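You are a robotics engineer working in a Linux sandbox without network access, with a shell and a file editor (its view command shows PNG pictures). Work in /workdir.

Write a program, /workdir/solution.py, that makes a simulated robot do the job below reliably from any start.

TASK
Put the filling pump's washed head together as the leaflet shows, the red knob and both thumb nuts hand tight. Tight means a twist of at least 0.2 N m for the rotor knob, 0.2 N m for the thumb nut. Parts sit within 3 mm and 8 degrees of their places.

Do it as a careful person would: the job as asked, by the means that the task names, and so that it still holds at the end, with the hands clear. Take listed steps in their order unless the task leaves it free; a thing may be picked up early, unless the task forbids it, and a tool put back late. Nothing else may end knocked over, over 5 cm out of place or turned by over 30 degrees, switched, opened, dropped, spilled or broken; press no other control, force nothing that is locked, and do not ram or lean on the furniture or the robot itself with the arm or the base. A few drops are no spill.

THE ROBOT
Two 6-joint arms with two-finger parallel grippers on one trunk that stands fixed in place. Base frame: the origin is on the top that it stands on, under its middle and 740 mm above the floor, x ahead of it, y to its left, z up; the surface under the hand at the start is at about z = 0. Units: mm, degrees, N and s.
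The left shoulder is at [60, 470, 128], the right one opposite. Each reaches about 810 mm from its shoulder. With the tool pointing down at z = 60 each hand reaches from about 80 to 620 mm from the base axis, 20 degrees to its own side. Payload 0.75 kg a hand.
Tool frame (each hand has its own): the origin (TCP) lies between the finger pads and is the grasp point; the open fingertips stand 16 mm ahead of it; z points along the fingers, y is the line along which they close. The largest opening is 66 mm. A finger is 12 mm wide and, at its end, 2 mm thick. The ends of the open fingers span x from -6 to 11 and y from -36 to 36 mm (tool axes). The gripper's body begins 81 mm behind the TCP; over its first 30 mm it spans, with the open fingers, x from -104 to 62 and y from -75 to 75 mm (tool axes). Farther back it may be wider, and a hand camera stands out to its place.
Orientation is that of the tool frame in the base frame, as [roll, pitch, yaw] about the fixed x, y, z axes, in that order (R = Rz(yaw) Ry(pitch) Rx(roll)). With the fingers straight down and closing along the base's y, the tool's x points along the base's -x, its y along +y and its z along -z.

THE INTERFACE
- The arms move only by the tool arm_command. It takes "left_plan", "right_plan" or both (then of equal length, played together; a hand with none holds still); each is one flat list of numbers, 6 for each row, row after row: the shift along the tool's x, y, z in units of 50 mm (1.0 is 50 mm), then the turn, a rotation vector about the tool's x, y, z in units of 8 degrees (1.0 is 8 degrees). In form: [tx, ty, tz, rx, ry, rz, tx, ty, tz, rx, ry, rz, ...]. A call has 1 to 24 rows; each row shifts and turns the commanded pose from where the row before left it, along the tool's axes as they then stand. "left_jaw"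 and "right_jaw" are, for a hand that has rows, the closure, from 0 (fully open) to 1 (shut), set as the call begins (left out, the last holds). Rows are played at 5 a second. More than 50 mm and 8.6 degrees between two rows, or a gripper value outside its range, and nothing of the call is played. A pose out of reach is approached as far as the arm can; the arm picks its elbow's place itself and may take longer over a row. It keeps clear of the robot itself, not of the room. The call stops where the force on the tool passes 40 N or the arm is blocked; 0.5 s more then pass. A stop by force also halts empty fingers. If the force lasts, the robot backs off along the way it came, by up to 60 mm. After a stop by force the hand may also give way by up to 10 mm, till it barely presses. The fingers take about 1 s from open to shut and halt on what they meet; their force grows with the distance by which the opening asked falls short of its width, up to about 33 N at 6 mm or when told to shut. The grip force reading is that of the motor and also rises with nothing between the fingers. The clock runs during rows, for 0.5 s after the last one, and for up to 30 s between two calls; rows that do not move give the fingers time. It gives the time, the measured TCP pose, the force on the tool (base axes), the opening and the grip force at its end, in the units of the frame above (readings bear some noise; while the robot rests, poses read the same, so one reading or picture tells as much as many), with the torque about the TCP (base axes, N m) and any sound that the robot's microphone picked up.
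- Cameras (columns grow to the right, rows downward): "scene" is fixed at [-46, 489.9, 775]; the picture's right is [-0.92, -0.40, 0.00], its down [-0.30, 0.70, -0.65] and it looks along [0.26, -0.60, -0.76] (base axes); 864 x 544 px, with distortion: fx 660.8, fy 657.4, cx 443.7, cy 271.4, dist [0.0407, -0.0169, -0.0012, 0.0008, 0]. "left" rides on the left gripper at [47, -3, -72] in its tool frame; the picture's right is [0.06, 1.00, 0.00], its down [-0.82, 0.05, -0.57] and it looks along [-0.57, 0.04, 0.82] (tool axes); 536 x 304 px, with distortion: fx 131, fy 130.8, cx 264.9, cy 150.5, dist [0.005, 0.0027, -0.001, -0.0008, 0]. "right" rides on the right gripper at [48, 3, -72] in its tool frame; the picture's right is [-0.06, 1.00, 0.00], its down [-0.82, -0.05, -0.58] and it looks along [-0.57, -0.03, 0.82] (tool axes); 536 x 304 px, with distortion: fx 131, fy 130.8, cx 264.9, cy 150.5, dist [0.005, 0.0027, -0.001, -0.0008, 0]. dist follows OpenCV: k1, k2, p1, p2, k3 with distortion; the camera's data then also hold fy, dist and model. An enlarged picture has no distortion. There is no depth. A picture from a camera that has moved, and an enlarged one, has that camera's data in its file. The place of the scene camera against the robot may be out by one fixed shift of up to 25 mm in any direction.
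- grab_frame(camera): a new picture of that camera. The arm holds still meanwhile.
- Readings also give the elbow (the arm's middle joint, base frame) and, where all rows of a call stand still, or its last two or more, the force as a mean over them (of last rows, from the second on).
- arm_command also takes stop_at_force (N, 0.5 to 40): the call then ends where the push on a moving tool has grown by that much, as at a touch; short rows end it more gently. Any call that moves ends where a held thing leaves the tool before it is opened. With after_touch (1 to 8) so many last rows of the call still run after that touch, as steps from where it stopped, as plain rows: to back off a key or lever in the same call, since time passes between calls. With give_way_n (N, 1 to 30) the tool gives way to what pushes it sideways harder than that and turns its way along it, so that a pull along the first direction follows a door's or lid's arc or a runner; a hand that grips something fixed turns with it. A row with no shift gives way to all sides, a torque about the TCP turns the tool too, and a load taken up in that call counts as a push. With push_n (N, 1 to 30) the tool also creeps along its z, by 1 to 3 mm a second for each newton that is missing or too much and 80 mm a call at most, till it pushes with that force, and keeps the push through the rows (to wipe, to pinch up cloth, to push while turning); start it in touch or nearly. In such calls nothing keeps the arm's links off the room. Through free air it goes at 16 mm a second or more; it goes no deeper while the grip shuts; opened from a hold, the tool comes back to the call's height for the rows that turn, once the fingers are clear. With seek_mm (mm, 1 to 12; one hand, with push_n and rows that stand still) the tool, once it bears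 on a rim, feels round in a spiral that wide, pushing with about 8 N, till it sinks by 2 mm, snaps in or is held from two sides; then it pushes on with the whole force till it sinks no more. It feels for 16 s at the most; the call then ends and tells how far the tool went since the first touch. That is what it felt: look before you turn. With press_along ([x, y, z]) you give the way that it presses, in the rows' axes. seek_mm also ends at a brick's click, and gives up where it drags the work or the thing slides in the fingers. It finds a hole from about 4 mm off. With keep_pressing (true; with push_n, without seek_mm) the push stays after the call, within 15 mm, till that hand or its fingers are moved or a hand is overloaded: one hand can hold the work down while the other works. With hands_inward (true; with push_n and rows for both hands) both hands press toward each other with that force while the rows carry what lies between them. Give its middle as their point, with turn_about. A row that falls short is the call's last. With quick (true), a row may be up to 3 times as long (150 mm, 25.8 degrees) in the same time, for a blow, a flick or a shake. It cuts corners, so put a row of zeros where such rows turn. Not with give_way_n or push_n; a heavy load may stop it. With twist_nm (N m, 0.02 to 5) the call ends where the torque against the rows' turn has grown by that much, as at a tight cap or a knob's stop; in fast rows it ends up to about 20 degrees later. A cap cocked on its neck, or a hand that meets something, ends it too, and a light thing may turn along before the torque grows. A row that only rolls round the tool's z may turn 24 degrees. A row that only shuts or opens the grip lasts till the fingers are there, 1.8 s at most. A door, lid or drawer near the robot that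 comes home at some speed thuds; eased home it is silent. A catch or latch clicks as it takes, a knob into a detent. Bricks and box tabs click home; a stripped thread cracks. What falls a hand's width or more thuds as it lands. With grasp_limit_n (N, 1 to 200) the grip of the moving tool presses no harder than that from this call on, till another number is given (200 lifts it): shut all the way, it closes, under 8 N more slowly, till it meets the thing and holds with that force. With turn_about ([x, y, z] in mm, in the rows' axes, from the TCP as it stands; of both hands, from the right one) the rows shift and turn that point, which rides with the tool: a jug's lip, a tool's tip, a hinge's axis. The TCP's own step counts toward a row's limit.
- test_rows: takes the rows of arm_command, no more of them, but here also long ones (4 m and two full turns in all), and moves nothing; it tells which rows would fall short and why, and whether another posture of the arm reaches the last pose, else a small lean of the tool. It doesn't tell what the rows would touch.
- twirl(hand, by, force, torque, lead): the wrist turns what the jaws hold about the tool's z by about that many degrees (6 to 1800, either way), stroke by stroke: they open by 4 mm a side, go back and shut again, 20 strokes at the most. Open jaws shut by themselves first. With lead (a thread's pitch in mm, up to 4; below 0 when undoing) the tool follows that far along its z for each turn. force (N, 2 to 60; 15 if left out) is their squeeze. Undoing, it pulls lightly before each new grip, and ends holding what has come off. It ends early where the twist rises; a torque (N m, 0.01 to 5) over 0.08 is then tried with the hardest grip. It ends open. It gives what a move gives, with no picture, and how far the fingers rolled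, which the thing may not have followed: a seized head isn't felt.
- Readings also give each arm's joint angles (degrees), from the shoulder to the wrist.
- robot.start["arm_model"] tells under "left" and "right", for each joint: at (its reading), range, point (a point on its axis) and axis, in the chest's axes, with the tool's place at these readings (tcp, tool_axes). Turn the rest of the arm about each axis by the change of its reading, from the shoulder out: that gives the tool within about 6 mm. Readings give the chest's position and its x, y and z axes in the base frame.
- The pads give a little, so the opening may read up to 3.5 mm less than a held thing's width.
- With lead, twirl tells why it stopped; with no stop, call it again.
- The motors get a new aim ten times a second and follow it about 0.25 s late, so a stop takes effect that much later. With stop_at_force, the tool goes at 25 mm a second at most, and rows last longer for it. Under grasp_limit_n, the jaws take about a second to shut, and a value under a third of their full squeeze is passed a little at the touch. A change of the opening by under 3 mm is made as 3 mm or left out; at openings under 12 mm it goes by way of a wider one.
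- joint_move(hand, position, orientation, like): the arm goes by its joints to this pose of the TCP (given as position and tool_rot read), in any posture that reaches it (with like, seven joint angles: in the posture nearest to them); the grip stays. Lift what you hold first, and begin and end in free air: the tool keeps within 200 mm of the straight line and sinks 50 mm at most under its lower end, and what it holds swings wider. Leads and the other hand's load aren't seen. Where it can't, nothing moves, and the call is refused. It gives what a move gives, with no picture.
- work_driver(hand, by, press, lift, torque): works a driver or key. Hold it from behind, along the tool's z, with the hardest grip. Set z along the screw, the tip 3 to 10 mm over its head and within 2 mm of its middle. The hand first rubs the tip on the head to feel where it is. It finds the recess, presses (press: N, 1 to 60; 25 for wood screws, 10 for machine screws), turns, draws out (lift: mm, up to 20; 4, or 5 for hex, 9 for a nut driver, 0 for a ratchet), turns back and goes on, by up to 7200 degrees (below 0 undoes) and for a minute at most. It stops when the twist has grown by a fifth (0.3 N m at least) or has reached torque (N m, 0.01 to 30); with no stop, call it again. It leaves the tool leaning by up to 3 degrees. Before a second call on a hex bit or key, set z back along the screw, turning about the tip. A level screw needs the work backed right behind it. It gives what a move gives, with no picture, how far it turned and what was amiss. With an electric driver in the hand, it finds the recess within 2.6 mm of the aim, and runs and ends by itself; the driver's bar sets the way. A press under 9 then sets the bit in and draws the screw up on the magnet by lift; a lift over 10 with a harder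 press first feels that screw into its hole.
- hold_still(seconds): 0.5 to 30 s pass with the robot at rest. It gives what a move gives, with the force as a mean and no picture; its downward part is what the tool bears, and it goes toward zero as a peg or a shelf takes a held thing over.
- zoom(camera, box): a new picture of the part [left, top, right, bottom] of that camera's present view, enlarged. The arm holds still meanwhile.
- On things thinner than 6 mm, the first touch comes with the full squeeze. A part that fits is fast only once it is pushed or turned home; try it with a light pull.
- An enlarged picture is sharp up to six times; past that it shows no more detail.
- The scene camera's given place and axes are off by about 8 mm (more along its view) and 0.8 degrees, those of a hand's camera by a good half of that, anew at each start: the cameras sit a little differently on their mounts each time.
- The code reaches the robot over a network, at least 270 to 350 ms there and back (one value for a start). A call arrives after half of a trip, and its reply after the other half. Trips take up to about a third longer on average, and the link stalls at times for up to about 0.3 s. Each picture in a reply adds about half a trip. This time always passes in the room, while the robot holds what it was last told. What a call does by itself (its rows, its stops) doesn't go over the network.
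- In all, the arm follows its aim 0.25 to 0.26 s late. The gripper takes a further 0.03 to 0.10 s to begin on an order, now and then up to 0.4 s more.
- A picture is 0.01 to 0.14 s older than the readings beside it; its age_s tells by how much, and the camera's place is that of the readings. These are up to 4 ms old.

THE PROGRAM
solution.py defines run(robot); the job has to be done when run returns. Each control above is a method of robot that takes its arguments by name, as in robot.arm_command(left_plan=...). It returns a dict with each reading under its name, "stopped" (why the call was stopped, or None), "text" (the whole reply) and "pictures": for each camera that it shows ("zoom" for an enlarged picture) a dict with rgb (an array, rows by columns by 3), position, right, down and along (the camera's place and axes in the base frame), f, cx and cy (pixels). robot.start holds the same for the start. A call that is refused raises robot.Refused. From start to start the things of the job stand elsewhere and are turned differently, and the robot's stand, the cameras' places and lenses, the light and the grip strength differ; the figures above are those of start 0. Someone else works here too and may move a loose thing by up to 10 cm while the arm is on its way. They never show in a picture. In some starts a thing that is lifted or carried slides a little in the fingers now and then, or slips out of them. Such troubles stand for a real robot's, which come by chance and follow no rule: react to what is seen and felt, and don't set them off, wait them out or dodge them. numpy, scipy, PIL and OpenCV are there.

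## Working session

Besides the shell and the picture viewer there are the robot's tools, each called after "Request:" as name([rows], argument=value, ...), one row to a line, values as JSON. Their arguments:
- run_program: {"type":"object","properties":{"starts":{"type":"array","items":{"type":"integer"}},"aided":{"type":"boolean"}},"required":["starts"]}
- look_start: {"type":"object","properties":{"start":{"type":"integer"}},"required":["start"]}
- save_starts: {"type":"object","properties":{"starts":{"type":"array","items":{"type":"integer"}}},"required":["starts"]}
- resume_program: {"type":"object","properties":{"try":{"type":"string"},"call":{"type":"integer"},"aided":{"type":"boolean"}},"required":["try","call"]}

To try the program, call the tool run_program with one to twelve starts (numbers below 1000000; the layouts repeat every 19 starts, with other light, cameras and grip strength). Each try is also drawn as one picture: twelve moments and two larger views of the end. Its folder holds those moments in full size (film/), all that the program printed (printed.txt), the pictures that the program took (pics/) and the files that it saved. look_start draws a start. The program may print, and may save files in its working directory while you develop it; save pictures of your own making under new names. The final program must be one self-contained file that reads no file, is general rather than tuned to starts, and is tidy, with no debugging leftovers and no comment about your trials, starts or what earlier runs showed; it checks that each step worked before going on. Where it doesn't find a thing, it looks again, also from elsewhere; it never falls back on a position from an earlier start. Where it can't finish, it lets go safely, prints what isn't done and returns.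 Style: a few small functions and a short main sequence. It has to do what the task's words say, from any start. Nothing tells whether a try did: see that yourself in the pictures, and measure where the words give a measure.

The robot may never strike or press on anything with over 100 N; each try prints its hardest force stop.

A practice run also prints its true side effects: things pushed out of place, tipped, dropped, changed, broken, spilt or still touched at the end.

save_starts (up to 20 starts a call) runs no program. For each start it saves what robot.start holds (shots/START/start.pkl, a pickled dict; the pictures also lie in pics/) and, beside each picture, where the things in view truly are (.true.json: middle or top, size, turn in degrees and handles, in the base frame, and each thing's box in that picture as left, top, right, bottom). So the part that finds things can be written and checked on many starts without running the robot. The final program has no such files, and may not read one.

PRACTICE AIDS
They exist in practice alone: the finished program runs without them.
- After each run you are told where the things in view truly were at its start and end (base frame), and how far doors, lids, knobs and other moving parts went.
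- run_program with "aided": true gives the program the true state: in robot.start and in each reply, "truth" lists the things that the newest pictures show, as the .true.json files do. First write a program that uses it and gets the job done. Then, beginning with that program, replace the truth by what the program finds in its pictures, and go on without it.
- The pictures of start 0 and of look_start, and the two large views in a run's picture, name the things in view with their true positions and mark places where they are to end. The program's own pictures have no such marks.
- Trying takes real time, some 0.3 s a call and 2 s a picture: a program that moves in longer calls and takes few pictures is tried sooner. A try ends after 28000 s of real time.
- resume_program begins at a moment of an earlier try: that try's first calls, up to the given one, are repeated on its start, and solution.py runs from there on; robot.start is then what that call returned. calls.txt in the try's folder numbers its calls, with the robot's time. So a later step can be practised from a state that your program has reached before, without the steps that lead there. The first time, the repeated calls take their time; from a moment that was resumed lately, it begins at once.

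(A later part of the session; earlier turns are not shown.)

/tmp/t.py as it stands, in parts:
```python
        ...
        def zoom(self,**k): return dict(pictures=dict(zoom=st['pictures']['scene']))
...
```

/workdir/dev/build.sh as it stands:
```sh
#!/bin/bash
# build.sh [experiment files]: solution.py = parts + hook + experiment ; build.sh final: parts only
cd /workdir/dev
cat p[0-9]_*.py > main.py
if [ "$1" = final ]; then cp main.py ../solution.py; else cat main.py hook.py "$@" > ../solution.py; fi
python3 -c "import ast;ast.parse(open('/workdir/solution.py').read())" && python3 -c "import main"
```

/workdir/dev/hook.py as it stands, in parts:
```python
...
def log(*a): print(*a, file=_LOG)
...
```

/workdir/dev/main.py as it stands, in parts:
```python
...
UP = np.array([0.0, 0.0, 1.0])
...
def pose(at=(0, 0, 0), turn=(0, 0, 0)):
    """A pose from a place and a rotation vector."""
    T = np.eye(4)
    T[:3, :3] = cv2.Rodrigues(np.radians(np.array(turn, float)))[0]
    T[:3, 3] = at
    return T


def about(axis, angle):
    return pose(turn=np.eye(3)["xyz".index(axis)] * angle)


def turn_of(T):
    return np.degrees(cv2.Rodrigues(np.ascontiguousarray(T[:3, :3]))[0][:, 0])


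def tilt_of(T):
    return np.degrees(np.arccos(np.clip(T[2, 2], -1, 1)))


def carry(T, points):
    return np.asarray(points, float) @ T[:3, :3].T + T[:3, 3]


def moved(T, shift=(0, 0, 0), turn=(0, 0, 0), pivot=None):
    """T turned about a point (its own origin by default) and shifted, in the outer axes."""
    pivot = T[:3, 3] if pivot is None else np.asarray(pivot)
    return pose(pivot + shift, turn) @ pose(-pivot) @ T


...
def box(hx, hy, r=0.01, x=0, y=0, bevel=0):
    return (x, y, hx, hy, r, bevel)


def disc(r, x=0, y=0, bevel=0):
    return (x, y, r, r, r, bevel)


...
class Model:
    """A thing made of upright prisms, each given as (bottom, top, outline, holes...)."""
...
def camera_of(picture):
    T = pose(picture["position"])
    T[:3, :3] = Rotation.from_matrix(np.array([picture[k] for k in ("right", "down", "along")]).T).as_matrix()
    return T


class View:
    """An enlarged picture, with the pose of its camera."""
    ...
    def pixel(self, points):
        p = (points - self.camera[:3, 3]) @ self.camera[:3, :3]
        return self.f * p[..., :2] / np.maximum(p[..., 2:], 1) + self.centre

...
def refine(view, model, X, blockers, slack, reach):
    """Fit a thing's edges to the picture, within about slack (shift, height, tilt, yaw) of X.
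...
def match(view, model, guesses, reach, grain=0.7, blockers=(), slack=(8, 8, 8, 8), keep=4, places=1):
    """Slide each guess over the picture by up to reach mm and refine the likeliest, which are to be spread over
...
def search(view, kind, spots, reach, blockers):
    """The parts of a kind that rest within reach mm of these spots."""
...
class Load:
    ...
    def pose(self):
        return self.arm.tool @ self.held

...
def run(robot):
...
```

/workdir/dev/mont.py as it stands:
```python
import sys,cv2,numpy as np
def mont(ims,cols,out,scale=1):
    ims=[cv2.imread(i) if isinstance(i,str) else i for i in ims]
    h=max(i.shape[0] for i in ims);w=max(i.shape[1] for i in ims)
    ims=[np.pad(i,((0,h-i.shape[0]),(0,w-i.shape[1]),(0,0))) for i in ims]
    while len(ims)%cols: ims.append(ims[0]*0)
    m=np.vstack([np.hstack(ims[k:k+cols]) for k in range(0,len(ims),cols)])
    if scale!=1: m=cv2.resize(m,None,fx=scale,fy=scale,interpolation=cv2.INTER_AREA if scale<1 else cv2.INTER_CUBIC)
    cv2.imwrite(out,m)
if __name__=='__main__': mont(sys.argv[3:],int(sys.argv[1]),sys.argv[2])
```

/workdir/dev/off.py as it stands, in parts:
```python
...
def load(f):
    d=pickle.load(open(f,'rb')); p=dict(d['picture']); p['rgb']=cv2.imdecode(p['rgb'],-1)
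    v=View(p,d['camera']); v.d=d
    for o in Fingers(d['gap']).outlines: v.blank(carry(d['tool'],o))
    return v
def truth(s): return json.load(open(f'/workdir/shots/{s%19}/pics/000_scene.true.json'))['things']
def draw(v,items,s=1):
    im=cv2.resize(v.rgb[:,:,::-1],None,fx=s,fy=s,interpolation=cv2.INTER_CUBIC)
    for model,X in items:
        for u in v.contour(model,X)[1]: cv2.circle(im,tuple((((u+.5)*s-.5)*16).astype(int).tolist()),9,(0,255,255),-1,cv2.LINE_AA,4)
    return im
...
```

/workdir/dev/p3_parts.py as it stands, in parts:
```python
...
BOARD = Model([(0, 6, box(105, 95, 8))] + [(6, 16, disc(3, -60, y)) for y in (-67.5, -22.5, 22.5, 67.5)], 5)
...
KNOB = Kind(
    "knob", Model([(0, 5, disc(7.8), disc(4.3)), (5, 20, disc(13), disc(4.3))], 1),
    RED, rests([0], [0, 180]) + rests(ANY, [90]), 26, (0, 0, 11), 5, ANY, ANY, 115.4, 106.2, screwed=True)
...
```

View /tmp/m.png

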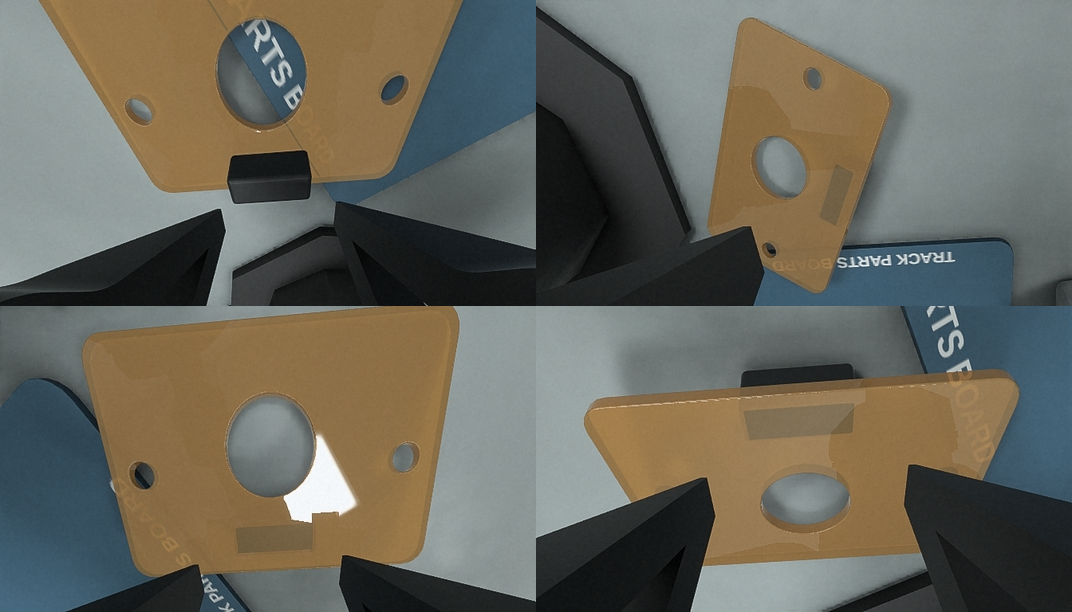

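```bash
cd /workdir; grep -n 'knob\|KNOB' runs/027_start56/log.txt | head -30; python3 - <<'E'
import json
for t in json.load(open('/workdir/shots/18/pics/000_scene.true.json'))['things']: print(t['name'],t.get('centre'),t.get('tilt'),t.get('yaw'))
E
```

```text
84:    v41 KNOB 0.49 n210 at [117.7 326.7  20.3] tilt 89.5 yaw -161.1
85:    INSP knob [116.6 329.8  13.9] 0.66 87 -> [117.7 326.7  20.3] 0.49 89
95:    v47 KNOB 0.49 n186 at [114.9 327.3  20.1] tilt 88.9 yaw -160.9
96:    INSP knob [116.  330.5  13.2] 0.64 87 -> [114.9 327.3  20.1] 0.49 89
393:===== knob 434.9
396:    v101 KNOB 0.46 n173 at [116.3 330.7  20.3] tilt 87.6 yaw -160.4
397:    INSP knob [116.8 330.   14.1] 0.65 87 -> [116.3 330.7  20.3] 0.46 88
399:    v103 KNOB 0.48 n188 at [115.1 327.5  19.8] tilt 88.8 yaw -160.6
400:    INSP knob [115.8 330.5  13.4] 0.64 87 -> [115.1 327.5  19.8] 0.48 89
418:  TROUBLE no knob was found
424:    v121 KNOB 0.22 n156 at [174.    1.7 117.2] tilt 25.7 yaw -173.8
428:    v123 KNOB 0.21 n148 at [171.2  -6.3 126. ] tilt 18.7 yaw -172.6
429:  CHECK knob None
433:    v126 KNOB 0.47 n203 at [117.5 326.8  20.3] tilt 89.0 yaw -161.1
434:    INSP knob [116.5 330.4  13.5] 0.64 87 -> [117.5 326.8  20.3] 0.47 89
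436:    v128 KNOB 0.48 n191 at [115.1 327.4  20. ] tilt 89.0 yaw -160.9
437:    INSP knob [116.  330.8  13. ] 0.65 87 -> [115.1 327.4  20. ] 0.48 89
445:    v136 KNOB 0.44 n105 at [107.2 325.2  23.2] tilt 113.2 yaw 116.8
446:    INSP knob [108.  325.9  16.6] 0.46 75 -> [107.2 325.2  23.2] 0.44 113
457:  TROUBLE no knob was found
463:    v147 KNOB 0.20 n143 at [174.6  -5.  126.4] tilt 23.0 yaw -174.6
467:    v149 KNOB 0.23 n151 at [178.2  -5.8 113.9] tilt 12.6 yaw -174.2
468:  CHECK knob None
472:    v152 KNOB 0.44 n173 at [115.6 332.2  19.5] tilt 92.2 yaw -161.0
473:    INSP knob [116.6 329.9  13.7] 0.67 87 -> [115.6 332.2  19.5] 0.44 92
475:    v154 KNOB 0.49 n185 at [114.8 327.5  19.9] tilt 88.8 yaw -160.8
476:    INSP knob [115.8 331.   12.8] 0.63 86 -> [114.8 327.5  19.9] 0.49 89
494:  TROUBLE no knob was found
500:    v172 KNOB 0.22 n157 at [174.5  -2.3 123.7] tilt 27.5 yaw -173.4
504:    v174 KNOB 0.21 n156 at [161.7   5.  118. ] tilt 24.4 yaw -172.9
filling pump [183.0, 2.0, 62.0] 0 -173.0
pump rotor [280.0, 260.0, 26.0] 0 -78.0
pump roller [165.0, 282.0, 16.0] 0 -90.0
pump roller [142.0, 139.0, 16.0] 0 -97.0
pump roller [174.0, 204.0, 16.0] 0 166.0
pump roller [126.0, 221.0, 16.0] 0 -44.0
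rotor disc [296.0, 170.0, 11.0] 0 79.0
tube track [304.0, -204.0, 29.0] 0 -90.0
pump cover [163.0, -288.0, 19.0] 0 146.0
rotor knob [125.0, 332.0, 12.0] 90 -161.0
thumb nut [217.0, 215.0, 13.0] 0 -90.0
thumb nut [184.0, 151.0, 13.0] 0 -122.0
teal t-shirt [493.0, 427.0, 44.0] None None
green t-shirt [481.0, -444.0, 46.0] None None
rotor parts board [225.0, 215.0, 8.0] 0 -90.0
filling pump leaflet [501.0, 48.0, 133.0] 0 -86.0
```

```bash
cd /workdir; python3 dev/mont.py 2 /tmp/m.png runs/027_start56/v0{40,41,46,47}.jpg; sed -n 78,98p runs/027_start56/log.txt | cut -c1-160
```

```text
    INSP roller [174.  109.4  11.8] 0.45 70 -> [173.1 110.5  14.3] 0.37 70
  #88 162.8  L=4 L_jaw=0.0 | [191.9, 207.6, 198.2] F [4.6, -7.3, 3.7] M [0.16, 0.02, -0.02] g 66.0 0.0  
    v39 DISC 0.44 n261 at [271.4 259.   13.5] tilt 0.3 yaw 22.2
    INSP disc [271.9 258.7  10.9] 0.62 2 -> [271.4 259.   13.5] 0.44 0
    v40 ROTOR 0.36 n421 at [288.5 169.1  21.8] tilt 1.0 yaw 79.1
    INSP rotor [288.7 168.5  21.6] 0.55 2 -> [288.5 169.1  21.8] 0.36 1
    v41 KNOB 0.49 n210 at [117.7 326.7  20.3] tilt 89.5 yaw -161.1
    INSP knob [116.6 329.8  13.9] 0.66 87 -> [117.7 326.7  20.3] 0.49 89
    v42 NUT 0.67 n161 at [175.9 149.3  12.4] tilt 2.3 yaw -135.7
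    INSP thumb nut [177.1 146.5  10.4] 0.84 19 -> [175.9 149.3  12.4] 0.67 2
    v43 NUT 0.34 n112 at [139.9  92.2  74.5] tilt 56.3 yaw 5.1
    INSP thumb nut [144.5  91.1  72.1] 0.55 56 -> [139.9  92.2  74.5] 0.34 56
    v44 ROLLER 0.82 n126 at [156.4 281.3  17.5] tilt 0.4 yaw -0.0
    INSP roller [156.  281.4  15.2] 0.65 1 -> [156.4 281.3  17.5] 0.82 0
    v45 ROLLER 0.80 n120 at [117.4 219.9  16.7] tilt 0.3 yaw 0.0
    INSP roller [116.4 219.8  12.9] 0.56 3 -> [117.4 219.9  16.7] 0.8 0
  #98 180.1  L=4 L_jaw=0.0 | [114.8, 207.7, 199.6] F [1.1, -5.5, 2.2] M [-0.28, 0.02, -0.03] g 66.0 0.1  
    v47 KNOB 0.49 n186 at [114.9 327.3  20.1] tilt 88.9 yaw -160.9
    INSP knob [116.  330.5  13.2] 0.64 87 -> [114.9 327.3  20.1] 0.49 89
    v48 NUT 0.45 n126 at [115.6 195.4  14.9] tilt 97.7 yaw 87.3
    INSP thumb nut [109.3 195.4  15.5] 0.54 82 -> [115.6 195.4  14.9] 0.45 98
```

View /tmp/m.png

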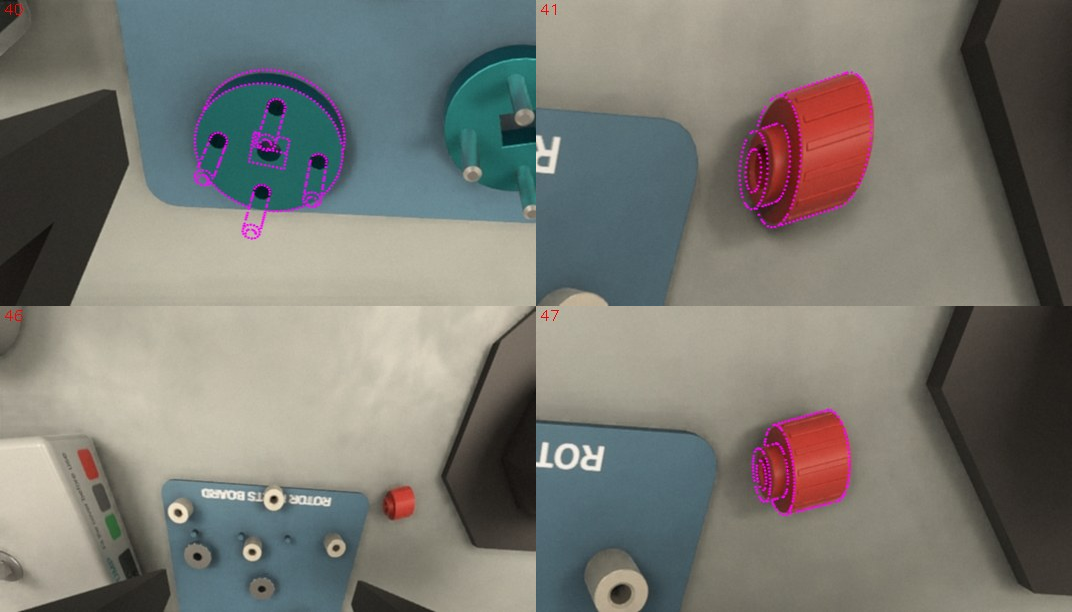

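```bash
cd /workdir; dev/build.sh; cat > /tmp/a.py <<'E'
import sys; sys.path.insert(0,'/workdir/dev')
from off import *
ims=[]
for n,c in ((41,(117.7,326.7,20.3)),(47,(114.9,327.3,20.1))):
    v=load(f'/workdir/runs/027_start56/v{n:03}.pkl')
    g=[pose(c,UP*a)@about('x',90)@pose(-KNOB.model.middle) for a in (-161,19)]
    X,s=match(v,KNOB.model,g,8,0.6,(),(5,5,12,12),keep=8)[0]
    print(s,carry(X,KNOB.model.middle))
    u=v.pixel(carry(X,KNOB.model.middle))*3
    for items in ([],[(KNOB.model,X)]):
        im=draw(v,items,3); x,y=u.astype(int); ims.append(im[max(y-260,0):y+260,x-250:x+250])
mont(ims,2,'/tmp/m.png')
E
python3 /tmp/a.py
```

```text
0.48525052930654605 [117.7 326.7  20.3]
0.4823636133396157 [114.8 327.1  20.6]
```

View /tmp/m.png

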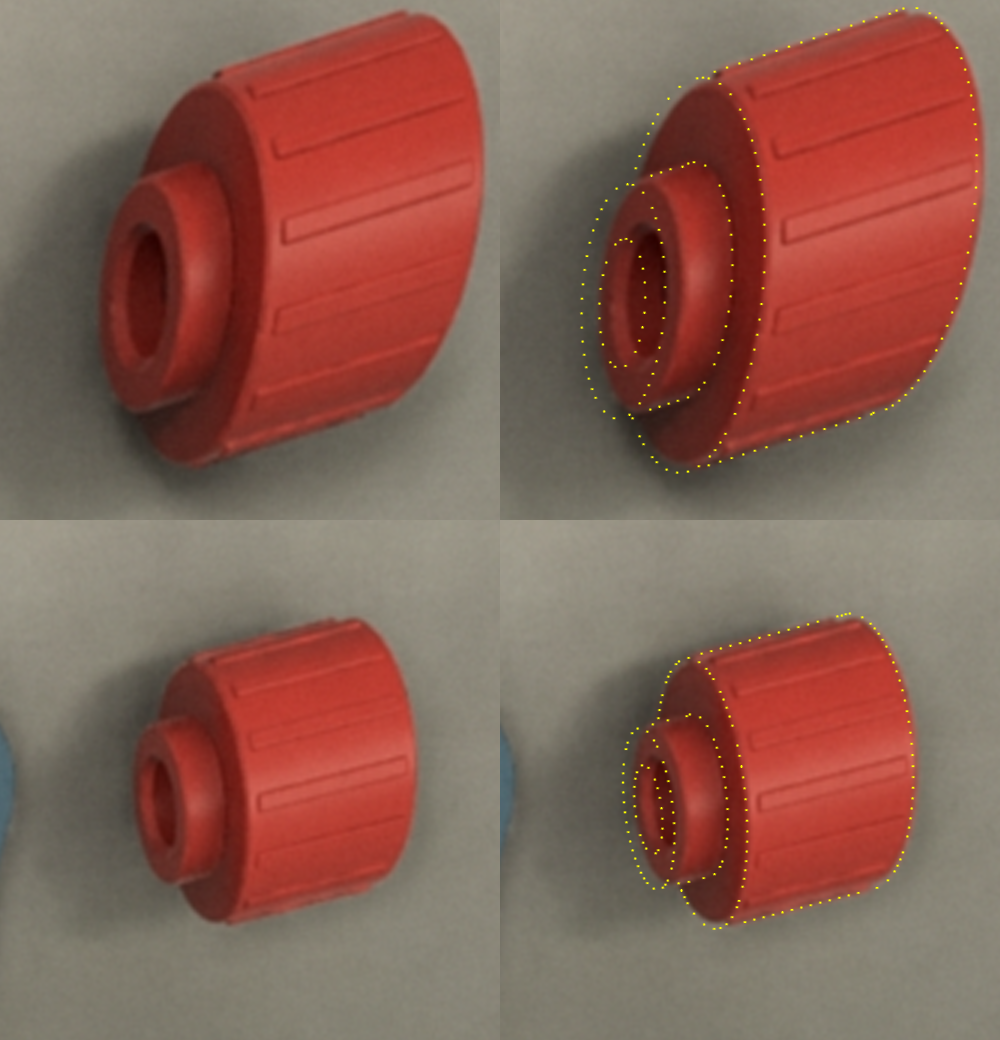

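```bash
cd /workdir; cat > dev/fitmodel.py <<'E'
import sys,re,random; sys.path.insert(0,'/workdir/dev')
from off import *
name=sys.argv[1]; K=getattr(main,name)
rows=[]
for d in sorted(glob.glob('/workdir/runs/02[567]_start*')):
    for l in open(d+'/log.txt'):
        m=re.match(r'\s+v(\d+) %s ([\d.]+) n(\d+) at \[(.*?)\] tilt ([\d.]+) yaw ([-\d.]+)'%name,l)
        if m and float(m[2])>float(sys.argv[2]): rows.append((f'{d}/v{int(m[1]):03}.pkl',float(m[2]),np.array(m[4].split(),float),float(m[5]),float(m[6])))
random.seed(1); random.shuffle(rows)
ly=[r for r in rows if r[3]>30]; up=[r for r in rows if r[3]<=30 and r[2][2]<90]
print(len(ly),len(up))
data=[]
for f,s,c,t,y in ly[:22]+up[:22]:
    v=load(f)
    g=[moved(pose(c,UP*y)@pose(-K.model.middle),turn=t*np.array([np.cos(a),np.sin(a),0]),pivot=c) for a in np.arange(12)*np.pi/6] if t<60 else [pose(c,UP*a)@about('x',t)@pose(-K.model.middle) for a in range(0,360,15)]
    X,sc=match(v,K.model,g,4,0.6,(),(5,5,12,12),keep=8)[0]
    if sc>s-0.1: data.append((f,X,sc)); print(f[-22:],round(s,2),round(sc,2),carry(X,K.model.middle),round(tilt_of(X)))
pickle.dump(data,open(f'/tmp/fit_{name}.pkl','wb'))
E
(python3 dev/fitmodel.py KNOB 0.46 > /tmp/k.txt &) ; python3 dev/fitmodel.py NUT 0.6 > /tmp/n.txt; sleep 5; paste /tmp/k.txt /tmp/n.txt | cut -c1-150
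```

```text
36 63	17 105
s/026_start44/v057.pkl 0.57 0.57 [ 91.5 212.2  15.5] 90	s/026_start45/v025.pkl 0.61 0.56 [ 348.4 -321.3   22.3] 117
s/026_start44/v108.pkl 0.64 0.64 [ 91.7 211.4  12.5] 90	s/026_start45/v170.pkl 0.63 0.64 [106.6 227.2  11.6] 49
s/026_start40/v050.pkl 0.53 0.47 [230.7 295.9  15.4] 89	s/026_start43/v144.pkl 0.68 0.66 [111.8 199.4   9.9] 41
s/027_start50/v049.pkl 0.51 0.51 [205.3 285.4  21.2] 90	s/027_start54/v186.pkl 0.61 0.57 [117.5 182.7  10.7] 50
s/027_start56/v154.pkl 0.49 0.48 [114.8 327.3  20.3] 89	s/026_start38/v410.pkl 0.63 0.64 [ 260.2 -186.9   13.6] 90
s/027_start59/v045.pkl 0.47 0.48 [229.3 290.   18.1] 86	s/026_start45/v058.pkl 0.65 0.66 [105.9 228.6  11.6] 39
s/027_start59/v113.pkl 0.62 0.62 [232.1 288.8  11.2] 91	s/026_start38/v350.pkl 0.62 0.61 [ 459.2 -222.1    5.1] 59
s/027_start59/v038.pkl 0.5 0.52 [231.4 292.3   7.1] 94	s/026_start43/v045.pkl 0.76 0.74 [113.4 199.1  10.7] 41
s/027_start56/v103.pkl 0.48 0.48 [114.9 327.3  20.4] 89	s/026_start42/v049.pkl 0.74 0.75 [108.  158.8  11.1] 31
s/027_start56/v126.pkl 0.47 0.48 [117.5 326.5  20.9] 89	s/027_start54/v187.pkl 0.68 0.68 [115.1 181.1  48.7] 39
s/026_start40/v114.pkl 0.65 0.65 [233.4 291.3  12.8] 90	s/026_start45/v171.pkl 0.71 0.7 [103.  225.6  47.8] 39
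s/027_start56/v179.pkl 0.48 0.48 [115.  327.1  20.9] 89	s/026_start38/v401.pkl 0.61 0.6 [ 459.1 -197.2    5.3] 59
s/027_start56/v278.pkl 0.48 0.49 [115.1 327.3  20.5] 89	s/027_start53/v044.pkl 0.7 0.7 [114.4 242.7  11.5] 40
s/026_start44/v109.pkl 0.63 0.59 [ 88.9 208.4  48.8] 88	s/026_start38/v303.pkl 0.64 0.63 [ 260.2 -187.    13.5] 90
s/027_start56/v229.pkl 0.49 0.49 [115.  327.   20.5] 89	s/027_start54/v044.pkl 0.72 0.71 [116.8 183.2  14.7] 43
s/027_start50/v057.pkl 0.63 0.57 [207.6 283.9  14.9] 88	s/026_start38/v244.pkl 0.61 0.61 [ 459.1 -198.3    5.1] 59
s/026_start40/v113.pkl 0.57 0.54 [233.7 291.7  13.5] 89	s/026_start42/v155.pkl 0.65 0.64 [107.9 158.5  44.3] 31
s/027_start59/v117.pkl 0.64 0.63 [231.9 288.2  11. ] 91	s/027_start51/v041.pkl 0.69 0.69 [171.9 161.6   6.5] 13
s/027_start56/v253.pkl 0.49 0.47 [114.9 327.1  20.7] 89	s/026_start49/v173.pkl 0.62 0.63 [112.9 175.7  46.8] 4
s/027_start56/v128.pkl 0.48 0.49 [115.  327.2  20.4] 89	s/026_start47/v148.pkl 0.62 0.61 [248.7 180.5  12.2] 2
s/027_start39/v031.pkl 0.77 0.77 [214.3 324.8  17.6] 1	s/026_start43/v044.pkl 0.68 0.68 [217.5 102.1  11.3] 1
s/027_start59/v121.pkl 0.68 0.68 [277.1   4.1  72.2] 2	s/027_start52/v039.pkl 0.68 0.68 [221.7 162.9   9.3] 10
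s/027_start58/v032.pkl 0.79 0.78 [215.2 324.6  17.5] 1	s/026_start40/v155.pkl 0.67 0.66 [189.2 188.2  13.3] 1
s/027_start52/v109.pkl 0.64 0.64 [110.4 205.3  46.8] 1	s/027_start39/v047.pkl 0.63 0.64 [121.7 320.7  11.4] 3
s/026_start42/v041.pkl 0.67 0.67 [211.4 223.7  17.6] 1	s/026_start43/v168.pkl 0.62 0.6 [215.3 103.5  12.4] 3
s/027_start52/v108.pkl 0.74 0.74 [110.4 209.5  11.8] 1	s/027_start59/v039.pkl 0.65 0.66 [186.3 185.9   8.4] 8
s/026_start45/v110.pkl 0.85 0.85 [264.6 142.   51.1] 1	s/027_start52/v162.pkl 0.7 0.7 [222.7 164.2  51.2] 1
s/026_start41/v134.pkl 0.73 0.76 [149.3  81.5  51.6] 2	s/026_start38/v156.pkl 0.73 0.71 [264.  130.4  10.6] 2
s/027_start39/v108.pkl 0.71 0.7 [216.1 324.4  16.4] 1	s/026_start42/v154.pkl 0.69 0.67 [108.6 159.4   8.3] 27
s/027_start58/v103.pkl 0.73 0.73 [216.8 324.1  51.7] 2	s/027_start52/v040.pkl 0.61 0.62 [221.7 104.9  14.1] 3
s/026_start49/v047.pkl 0.72 0.69 [242.9 202.4  17.8] 1	s/026_start45/v045.pkl 0.71 0.72 [224.1 230.6  10.8] 1
s/027_start51/v047.pkl 0.75 0.74 [ 83.1 104.6  16.6] 2	s/026_start39/v059.pkl 0.65 0.64 [122.  321.4  10.5] 4
s/026_start49/v121.pkl 0.66 0.66 [243.5 202.7  16.8] 0	s/026_start42/v171.pkl 0.66 0.65 [107.8 107.    9.9] 27
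s/026_start41/v055.pkl 0.78 0.78 [153.4  78.6  15.5] 1	s/026_start47/v165.pkl 0.63 0.63 [ 80.2 132.1  14.3] 1
s/027_start50/v115.pkl 0.65 0.65 [279.6   6.2  73.6] 2	s/026_start44/v145.pkl 0.64 0.63 [170.  265.4  13.2] 1
s/027_start55/v036.pkl 0.77 0.77 [296.8 223.9  16.9] 0	s/026_start49/v172.pkl 0.61 0.61 [112.3 177.1   7.4] 5
s/027_start52/v054.pkl 0.72 0.72 [108.9 210.   13.9] 0	s/027_start58/v040.pkl 0.62 0.62 [122.  319.3  12.4] 2
s/026_start45/v109.pkl 0.72 0.72 [264.4 141.2  16.4] 1	s/026_start48/v045.pkl 0.69 0.68 [247. 166.   6.] 13
s/026_start46/v110.pkl 0.79 0.79 [258.8 219.7  17.7] 1	s/026_start41/v056.pkl 0.69 0.68 [208.7  91.4  11.6] 1
s/027_start53/v037.pkl 0.67 0.67 [204.4 195.7  15.9] 0	
s/026_start48/v116.pkl 0.84 0.84 [262.4 223.   53.6] 2	
s/027_start58/v102.pkl 0.76 0.76 [216.  324.3  16.5] 1	
```

```bash
cd /workdir; cat > dev/fitmodel2.py <<'E'
import sys; sys.path.insert(0,'/workdir/dev')
from off import *
name=sys.argv[1]
data=[(load(f),X) for f,X,s in pickle.load(open(f'/tmp/fit_{name}.pkl','rb')) if carry(X,(0,0,7))[0]<340]
if name=='KNOB': p=dict(hub=5,hr=7.8,top=20,R=13,hole=4.3,bev=0)
else: p=dict(hub=5,hr=9,top=14,R=13,hole=4.3,bev=0)
def mk(p): return Model([(0,p['hub'],disc(p['hr']),disc(p['hole'])),(p['hub'],p['top'],disc(p['R'],bevel=max(p['bev'],0)),disc(p['hole']))],1)
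def ev(p,keep=False):
    m=mk(p); out=[]
    for i,(v,X) in enumerate(data):
        X2,s=refine(v,m,X,(),(5,5,12,12),(8,5,4,3)); out.append((s,tilt_of(X2)>30,carry(X2,m.middle)[2]))
        if keep: data[i]=(v,X2)
    o=np.array(out); return o[:,0].mean(),o[o[:,1]>0,0].mean(),o[o[:,1]==0,0].mean(),o
best=ev(p,True); print(best[:3],flush=True)
for step in (0.8,0.5,0.3):
    for k in ('hub','top','hr','hole','R'):
        for sg in (-1,1):
            while True:
                q=dict(p); q[k]=round(q[k]+sg*step*(0.5 if k in('R','hole') else 1),2); e=ev(q)
                if e[0]>best[0]+0.002: p=q; best=ev(p,True)
                else: break
    print(p,np.round(best[:3],3)*100,flush=True)
print(best[3][:,2]); print(best[3][:,0]*100)
for b in (0.5,1): print(b,np.round(ev(dict(p,bev=b))[:3],3)*100)
E
(python3 dev/fitmodel2.py KNOB > /tmp/k.txt 2>&1 &) ; python3 dev/fitmodel2.py NUT > /tmp/n.txt; sleep 20; cat /tmp/k.txt /tmp/n.txt
```

```text
(np.float64(0.6360856487022146), np.float64(0.533810623781944), np.float64(0.729062944084279))
{'hub': 4.2, 'hr': 7.8, 'top': 20, 'R': 13, 'hole': 4.3, 'bev': 0} [67.2 60.3 73.4]
{'hub': 4.2, 'hr': 7.8, 'top': 20, 'R': 13, 'hole': 4.3, 'bev': 0} [68.  62.  73.3]
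{'hub': 4.2, 'hr': 7.8, 'top': 20, 'R': 13, 'hole': 4.3, 'bev': 0} [68.  62.  73.3]
[15.3 12.2 13.7 16.7 11.4 14.4 10.5  9.2 11.5 20.  12.9 11.3 11.6 48.8 11.  14.3 13.5 11.4 10.8 11.2 16.5 71.6 16.4 46.5 17.6 11.  50.4 51.1 16.2 51.1 17.9 15.4 16.7 13.9 73.1 16.9 13.5 16.  16.9 16.  52.7 16.3]
[69.  66.3 62.  51.5 59.  56.6 73.4 58.2 57.2 56.1 72.2 60.1 58.3 59.1 57.4 66.9 68.8 72.3 58.3 58.4 78.8 70.1 79.2 60.7 65.5 72.8 86.6 70.9 69.5 76.3 68.7 76.2 65.5 79.8 64.7 77.6 71.7 72.2 81.2 67.7 85.2 72.7]
0.5 [57.4 54.9 59.7]
1 [51.4 52.5 50.4]
(np.float64(0.6571035862719198), np.float64(0.6699284191099439), np.float64(0.6495252759585418))
{'hub': 4.2, 'hr': 9, 'top': 14, 'R': 13, 'hole': 4.3, 'bev': 0} [66.9 67.5 66.5]
{'hub': 4.2, 'hr': 9, 'top': 14, 'R': 13, 'hole': 4.3, 'bev': 0} [66.9 67.5 66.5]
{'hub': 4.2, 'hr': 9, 'top': 14, 'R': 13, 'hole': 4.3, 'bev': 0} [66.9 67.5 66.5]
[11.2  9.9 10.8 13.3 10.5  6.5  6.9 48.6 47.7  7.9 13.2  9.5 44.3  6.7 45.9 12.4  9.1  9.1 12.7 10.3 11.8  8.2 50.5 10.6  8.3 12.4 10.8 10.2  9.9 13.3 12.8  7.  11.5  5.9 10. ]
[62.6 67.5 55.3 70.3 63.7 78.1 75.4 61.  65.3 77.1 72.1 69.7 67.4 66.7 62.7 59.8 74.  68.3 63.6 67.1 62.  68.1 63.4 70.3 67.4 68.8 70.7 69.5 63.9 56.9 66.5 59.7 67.9 67.  70.4]
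0.5 [56.7 59.7 55.2]
1 [45.  48.7 42.9]
```

```bash
cd /workdir; python3 - <<'E'
import json
for s in range(19):
    T=json.load(open(f'/workdir/shots/{s}/pics/000_scene.true.json'))['things']
    L=[t for t in T if 'leaflet' in t['name']]
    b=[t for t in T if 'board' in t['name']]
    p=[t for t in T if t['name']=='filling pump'][0]
    mx=max((t['centre'][0],t['centre'][1],t['name']) for t in T if any(k in t['name'] for k in ('roller','nut','knob','disc','pump rotor','track','cover')) and 'board' not in t['name'])
    print(s,[(t['centre'],t['size'],t['yaw']) for t in L],p['centre'][:2],[t['centre'][:2] for t in b],mx)
E
python3 dev/mont.py 2 /tmp/m.png shots/0/pics/000_scene.png shots/8/pics/000_scene.png shots/13/pics/000_scene.png shots/18/pics/000_scene.png
```

```text
0 [([521.0, -120.0, 133.0], [420.0, 193.0, 265.0], -92.0)] [224.0, -56.0] [[225.0, 165.0], [235.0, -265.0]] (340.0, 197.0, 'pump rotor')
1 [] [171.0, 41.0] [[225.0, 265.0], [235.0, -165.0]] (304.0, -165.0, 'tube track')
2 [] [221.0, -60.0] [[225.0, 165.0], [235.0, -265.0]] (323.0, 237.0, 'pump rotor')
3 [([496.0, 24.0, 133.0], [420.0, 193.0, 265.0], -92.0)] [230.0, -52.0] [[225.0, 165.0], [235.0, -265.0]] (335.0, 153.0, 'rotor disc')
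4 [([518.0, -13.0, 133.0], [420.0, 193.0, 265.0], -92.0)] [225.0, -50.0] [[225.0, 165.0], [239.0, -267.0]] (349.0, 213.0, 'pump roller')
5 [([492.0, -118.0, 133.0], [420.0, 193.0, 265.0], -91.0)] [225.0, -50.0] [[225.0, 165.0], [235.0, -265.0]] (329.0, 119.0, 'rotor disc')
6 [] [225.0, 0.0] [[225.0, 215.0], [235.0, -215.0]] (327.0, 226.0, 'pump roller')
7 [([513.0, -87.0, 133.0], [420.0, 193.0, 265.0], -94.0)] [225.0, -50.0] [[225.0, 165.0], [235.0, -265.0]] (340.0, 211.0, 'pump roller')
8 [] [340.0, 4.0] [[325.0, 215.0], [335.0, -215.0]] (404.0, 291.0, 'pump rotor')
9 [] [171.0, -37.0] [[175.0, 165.0], [185.0, -265.0]] (308.0, -327.0, 'tube track')
10 [([556.0, 23.0, 133.0], [420.0, 193.0, 265.0], -90.0)] [275.0, -50.0] [[275.0, 165.0], [287.0, -267.0]] (375.0, 80.0, 'rotor disc')
11 [([497.0, -27.0, 133.0], [420.0, 193.0, 265.0], -92.0)] [225.0, -50.0] [[225.0, 165.0], [235.0, -265.0]] (321.0, 162.0, 'thumb nut')
12 [([499.0, -73.0, 133.0], [420.0, 193.0, 265.0], -95.0)] [224.0, -51.0] [[227.0, 164.0], [235.0, -265.0]] (329.0, -230.0, 'tube track')
13 [] [198.0, -44.0] [[181.0, -266.0], [175.0, 165.0]] (292.0, 240.0, 'pump rotor')
14 [] [226.0, -55.0] [[225.0, 165.0], [235.0, -265.0]] (341.0, 177.0, 'rotor disc')
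15 [] [189.0, -55.0] [[225.0, 165.0], [235.0, -265.0]] (334.0, 228.0, 'pump rotor')
16 [] [228.0, -45.0] [[235.0, -265.0], [225.0, 165.0]] (321.0, 163.0, 'rotor disc')
17 [([592.0, -47.0, 133.0], [420.0, 193.0, 265.0], -89.0)] [352.0, -51.0] [[325.0, 165.0], [335.0, -261.0]] (398.0, -283.0, 'tube track')
18 [([501.0, 48.0, 133.0], [420.0, 193.0, 265.0], -86.0)] [183.0, 2.0] [[225.0, 215.0]] (304.0, -204.0, 'tube track')
```

View /tmp/m.png

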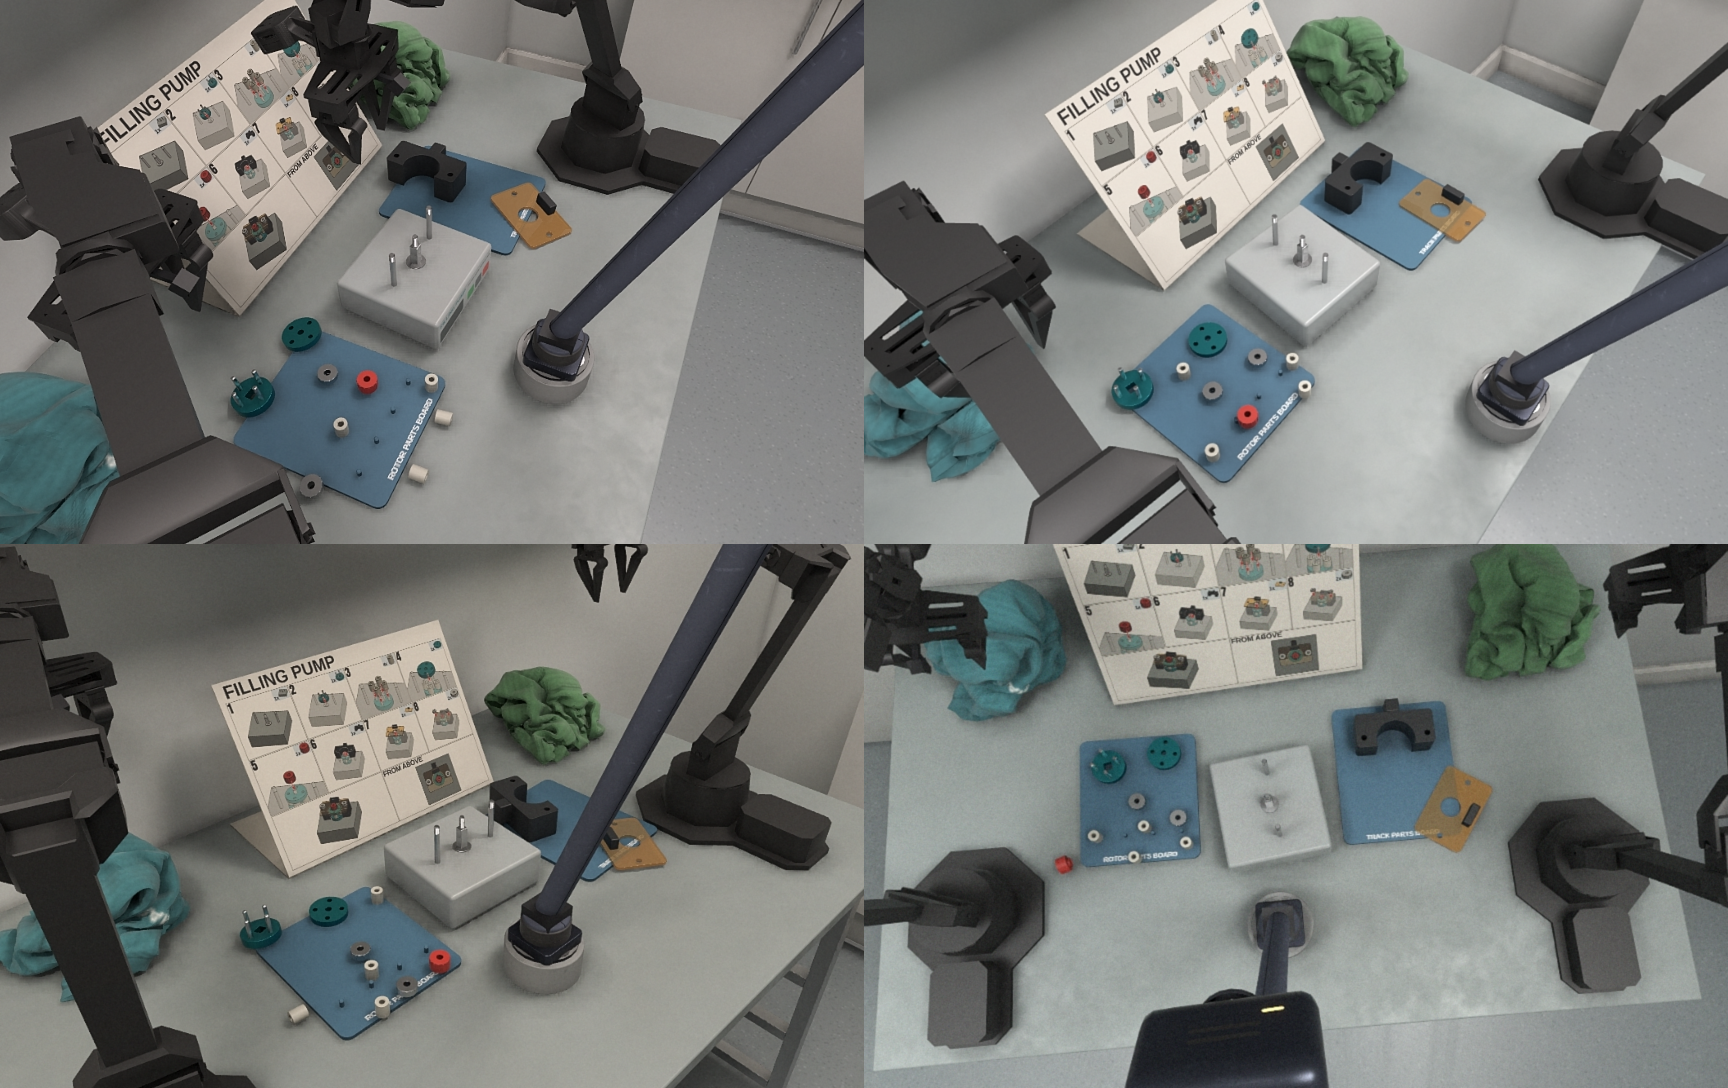

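```bash
cd /workdir; for s in 57 65; do grep BOARD runs/027_start$s/log.txt; done; python3 - <<'E'
import re,subprocess
fs=[]
for s in (57,65):
    n=int(re.search(r'v(\d+) BOARD',open(f'/workdir/runs/027_start{s}/log.txt').read())[1]); fs.append(f'runs/027_start{s}/v{n:03}.jpg')
subprocess.run(['python3','dev/mont.py','2','/tmp/m.png']+fs+['shots/0/pics/000_left.png','shots/8/pics/000_left.png'])
E
```

```text
    v12 BOARD 0.62 n204 at [224.2 162.6   8. ] tilt 0.0 yaw 0.2
    v12 BOARD 0.68 n228 at [326.8 212.4   8.8] tilt 0.0 yaw 0.5
```

View /tmp/m.png

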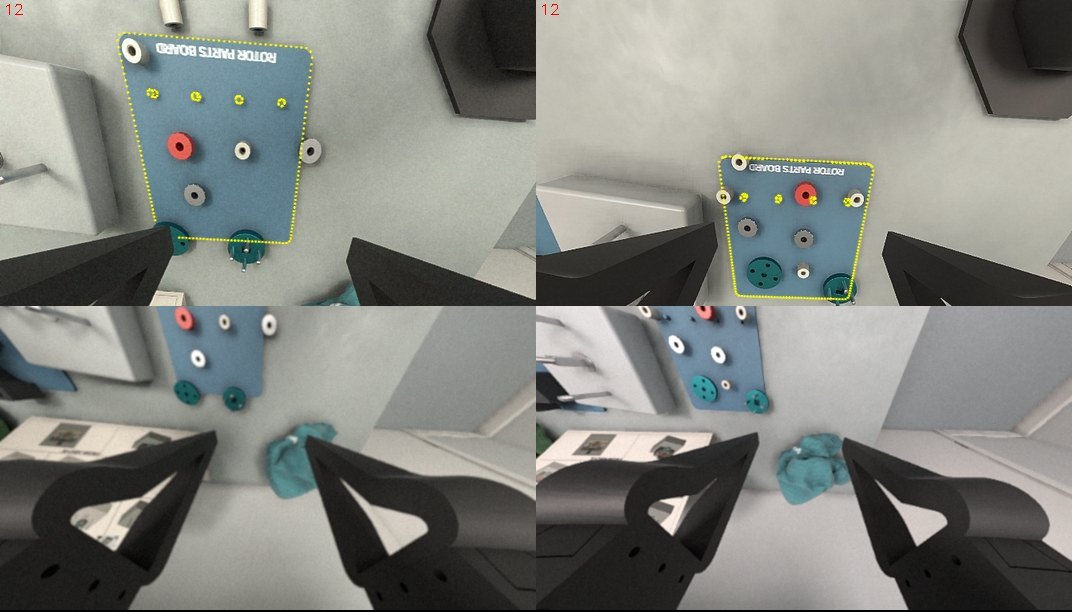

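```bash
cd /workdir; ls runs/027_start57/pics | head -8; grep -m3 PUMP runs/027_start57/log.txt; cat > dev/leaf.py <<'E'
import sys,re; sys.path.insert(0,'/workdir/dev')
from off import *
LEAFLET = Model([(0, 282, box(0.5, 210))], 6)
ims=[]
for d in sorted(glob.glob('/workdir/runs/02[567]_start*'))[int(sys.argv[1])::2]:
    s=int(d.split('start')[1])
    for f in sorted(glob.glob(d+'/pics/*zoom.json')):
        p=json.load(open(f))
        if p['position'][2]>500: break
    p['rgb']=cv2.imread(f[:-5]+'.png')[:,:,::-1]; p['position']=np.array(p['position'])
    v=View(p,camera_of(p))
    m=re.search(r'PUMP [\d.]+ n\d+ at \[(.*?)\]',open(d+'/log.txt').read()); sp=np.array(m[1].split(),float)
    T=truth(s); tp=[t for t in T if t['name']=='filling pump'][0]['centre']; L=[t['centre'][:2]+[t['yaw']+90] for t in T if 'leaflet' in t['name']]
    v.camera[:3,3]+=np.array(tp)-sp
    t=time.time()
    guesses=[pose((x,y,0),UP*yaw)@about('y',20) for x in (380,440,500) for y in (-120,-40,40,120) for yaw in range(-9,10,3)]
    fits=match(v,LEAFLET,guesses,45,3.0,[],(15,3,1,3),keep=8)
    X,sc=fits[0]
    print(s,round(sc,2),round(fits[-1][1],2),carry(X,LEAFLET.middle)+[48,0,0],round(turn_of(X@about('y',-20))[2],1),L,round(time.time()-t,1),flush=True)
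    ims.append(draw(v,[(LEAFLET,X)],0.4))
mont(ims,4,f'/tmp/m{sys.argv[1]}.png')
E
(python3 dev/leaf.py 0 > /tmp/k.txt 2>&1 &) ; python3 dev/leaf.py 1 > /tmp/n.txt 2>&1; sleep 5; cat /tmp/k.txt /tmp/n.txt
```

```text
000_left.json
000_left.png
000_right.json
000_right.png
000_scene.json
000_scene.png
002_zoom.json
002_zoom.png
    v3 PUMP 0.65 n350 at [224.9 -48.6  82.6] tilt 1.2 yaw -93.9
Traceback (most recent call last):
  File "/workdir/dev/leaf.py", line 12, in <module>
    m=re.search(r'PUMP [\d.]+ n\d+ at \[(.*?)\]',open(d+'/log.txt').read()); sp=np.array(m[1].split(),float)
                                                                                         ~^^^
TypeError: 'NoneType' object is not subscriptable
Traceback (most recent call last):
  File "/workdir/dev/leaf.py", line 12, in <module>
    m=re.search(r'PUMP [\d.]+ n\d+ at \[(.*?)\]',open(d+'/log.txt').read()); sp=np.array(m[1].split(),float)
                                                                                         ~^^^
TypeError: 'NoneType' object is not subscriptable
```

```bash
cd /workdir; grep -m4 '^    v' runs/025_start19/log.txt runs/026_start38/log.txt; sed -i "s/m=re.search(r'PUMP \[/m=re.search(r'(?:PUMP|Group) [/; s/ n\\\\d+ at/ (?:n\\\\d+ )?at/; s/sp=np.array(m\[1\].split(),float)/sp=np.array(m[1].split(),float)/" dev/leaf.py; sed -i 's/v.camera\[:3,3\]+=np.array(tp)-sp/v.camera[:3,3]+=np.r_[tp[:2],62]-sp if 0 else 0/' dev/leaf.py; grep -n 're.search' dev/leaf.py
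(python3 dev/leaf.py 0 > /tmp/k.txt 2>&1 &) ; python3 dev/leaf.py 1 > /tmp/n.txt 2>&1; sleep 5; cat /tmp/k.txt /tmp/n.txt
```

```text
runs/025_start19/log.txt:    v1 Fingers 0.82 at [278.  -58.6 251.7] tilt 179.2 yaw -179.7
runs/025_start19/log.txt:    v2 Fingers 0.87 at [296.5 188.5 283.7] tilt 179.4 yaw 179.7
runs/025_start19/log.txt:    v3 PUMP 0.72 at [213.6 -37.4  73.3] tilt 2.0 yaw -93.7
runs/025_start19/log.txt:    v4 POSTS 0.70 at [226.  -56.8  92.8] tilt 0.4 yaw -96.0
runs/026_start38/log.txt:    v1 Fingers 0.88 n82 at [279.5 -55.6 263.9] tilt 179.2 yaw -179.8
runs/026_start38/log.txt:    v2 Fingers 0.84 n82 at [352.8 318.2 260.7] tilt 179.4 yaw 179.8
runs/026_start38/log.txt:    v3 PUMP 0.60 n342 at [210.  -49.3  72.6] tilt 1.4 yaw -94.3
runs/026_start38/log.txt:    v4 POSTS 0.69 n360 at [225.6 -57.4  92.4] tilt 0.1 yaw -96.1
12:    m=re.search(r'(?:PUMP|Group) [\d.]+ (?:n\d+ )?at \[(.*?)\]',open(d+'/log.txt').read()); sp=np.array(m[1].split(),float)
19 0.79 0.35 [522.4 -99.1 131.6] -0.3 [[521.0, -120.0, -2.0]] 0.1
23 0.62 0.42 [510.9  12.6 133.7] -1.1 [[518.0, -13.0, -2.0]] 0.1
26 0.6 0.39 [496.6 -61.4 154.3] -2.3 [[513.0, -87.0, -4.0]] 0.1
31 0.51 0.31 [543.6 -81.1 132.3] -4.1 [[499.0, -73.0, -5.0]] 0.1
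34 0.48 0.24 [ 616.2 -137.7  133.5] -2.5 [] 0.1
38 0.61 0.25 [ 518.5 -116.   135.1] -1.3 [[521.0, -120.0, -2.0]] 0.1
40 0.66 0.25 [511.9   0.9 133.2] -1.8 [] 0.1
42 0.68 0.42 [525.  -20.2 129.9] -2.5 [[518.0, -13.0, -2.0]] 0.1
44 0.51 0.22 [ 570.7 -116.4  133.2] -7.0 [] 0.1
46 0.59 0.31 [633.7 -65.1 134.2] 1.8 [] 0.1
48 0.61 0.42 [564.2   6.1 131.1] 0.3 [[556.0, 23.0, 0.0]] 0.1
39 0.62 0.48 [495.2 -51.4 131.5] 2.4 [] 0.1
51 0.57 0.26 [475.4 -48.2 136.5] -2.2 [] 0.1
53 0.54 0.2 [ 595.9 -129.   131.3] 0.1 [] 0.1
55 0.66 0.33 [612.8 -32.6 134.1] 1.3 [[592.0, -47.0, 1.0]] 0.1
57 0.56 0.35 [ 547.2 -116.3  133.5] -0.1 [[521.0, -120.0, -2.0]] 0.1
59 0.64 0.4 [517.4 -10.4 132.4] -1.4 [] 0.1
20 0.62 0.28 [527.9 -52.9 132.5] 0.9 [] 0.1
24 0.63 0.36 [ 537.2 -106.9  137.4] -1.5 [[492.0, -118.0, -1.0]] 0.1
28 0.66 0.25 [491.7 -22.2 130.6] 3.6 [] 0.1
33 0.53 0.4 [ 579.7 -117.9  135.6] 1.9 [] 0.1
35 0.6 0.41 [ 515.2 -122.5  132.8] 3.4 [] 0.1
39 0.62 0.47 [495.2 -51.4 131.5] 2.4 [] 0.1
41 0.45 0.29 [535.9  21.1 129.6] -3.4 [[496.0, 24.0, -2.0]] 0.1
43 0.59 0.37 [ 492.3 -131.9  132.4] -2.1 [[492.0, -118.0, -1.0]] 0.1
45 0.54 0.26 [578.9 -78.4 131.8] -2.7 [[513.0, -87.0, -4.0]] 0.1
47 0.47 0.28 [520.  -37.9 132.9] 4.5 [] 0.1
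49 0.41 0.17 [572.6 -51.6 133.3] -3.4 [[497.0, -27.0, -2.0]] 0.1
50 0.49 0.26 [ 585.8 -106.7  132.9] -6.1 [[499.0, -73.0, -5.0]] 0.1
52 0.57 0.28 [ 542.6 -104.7  130.8] 1.7 [] 0.1
54 0.59 0.29 [ 501.6 -144.2  131.1] 4.9 [] 0.1
56 0.57 0.24 [522.5  45.2 131.5] 4.1 [[501.0, 48.0, 4.0]] 0.1
58 0.54 0.49 [566.4 -61.7 130.1] 0.1 [] 0.2
65 0.61 0.32 [595.8 -63.  130.5] 1.9 [] 0.1
```

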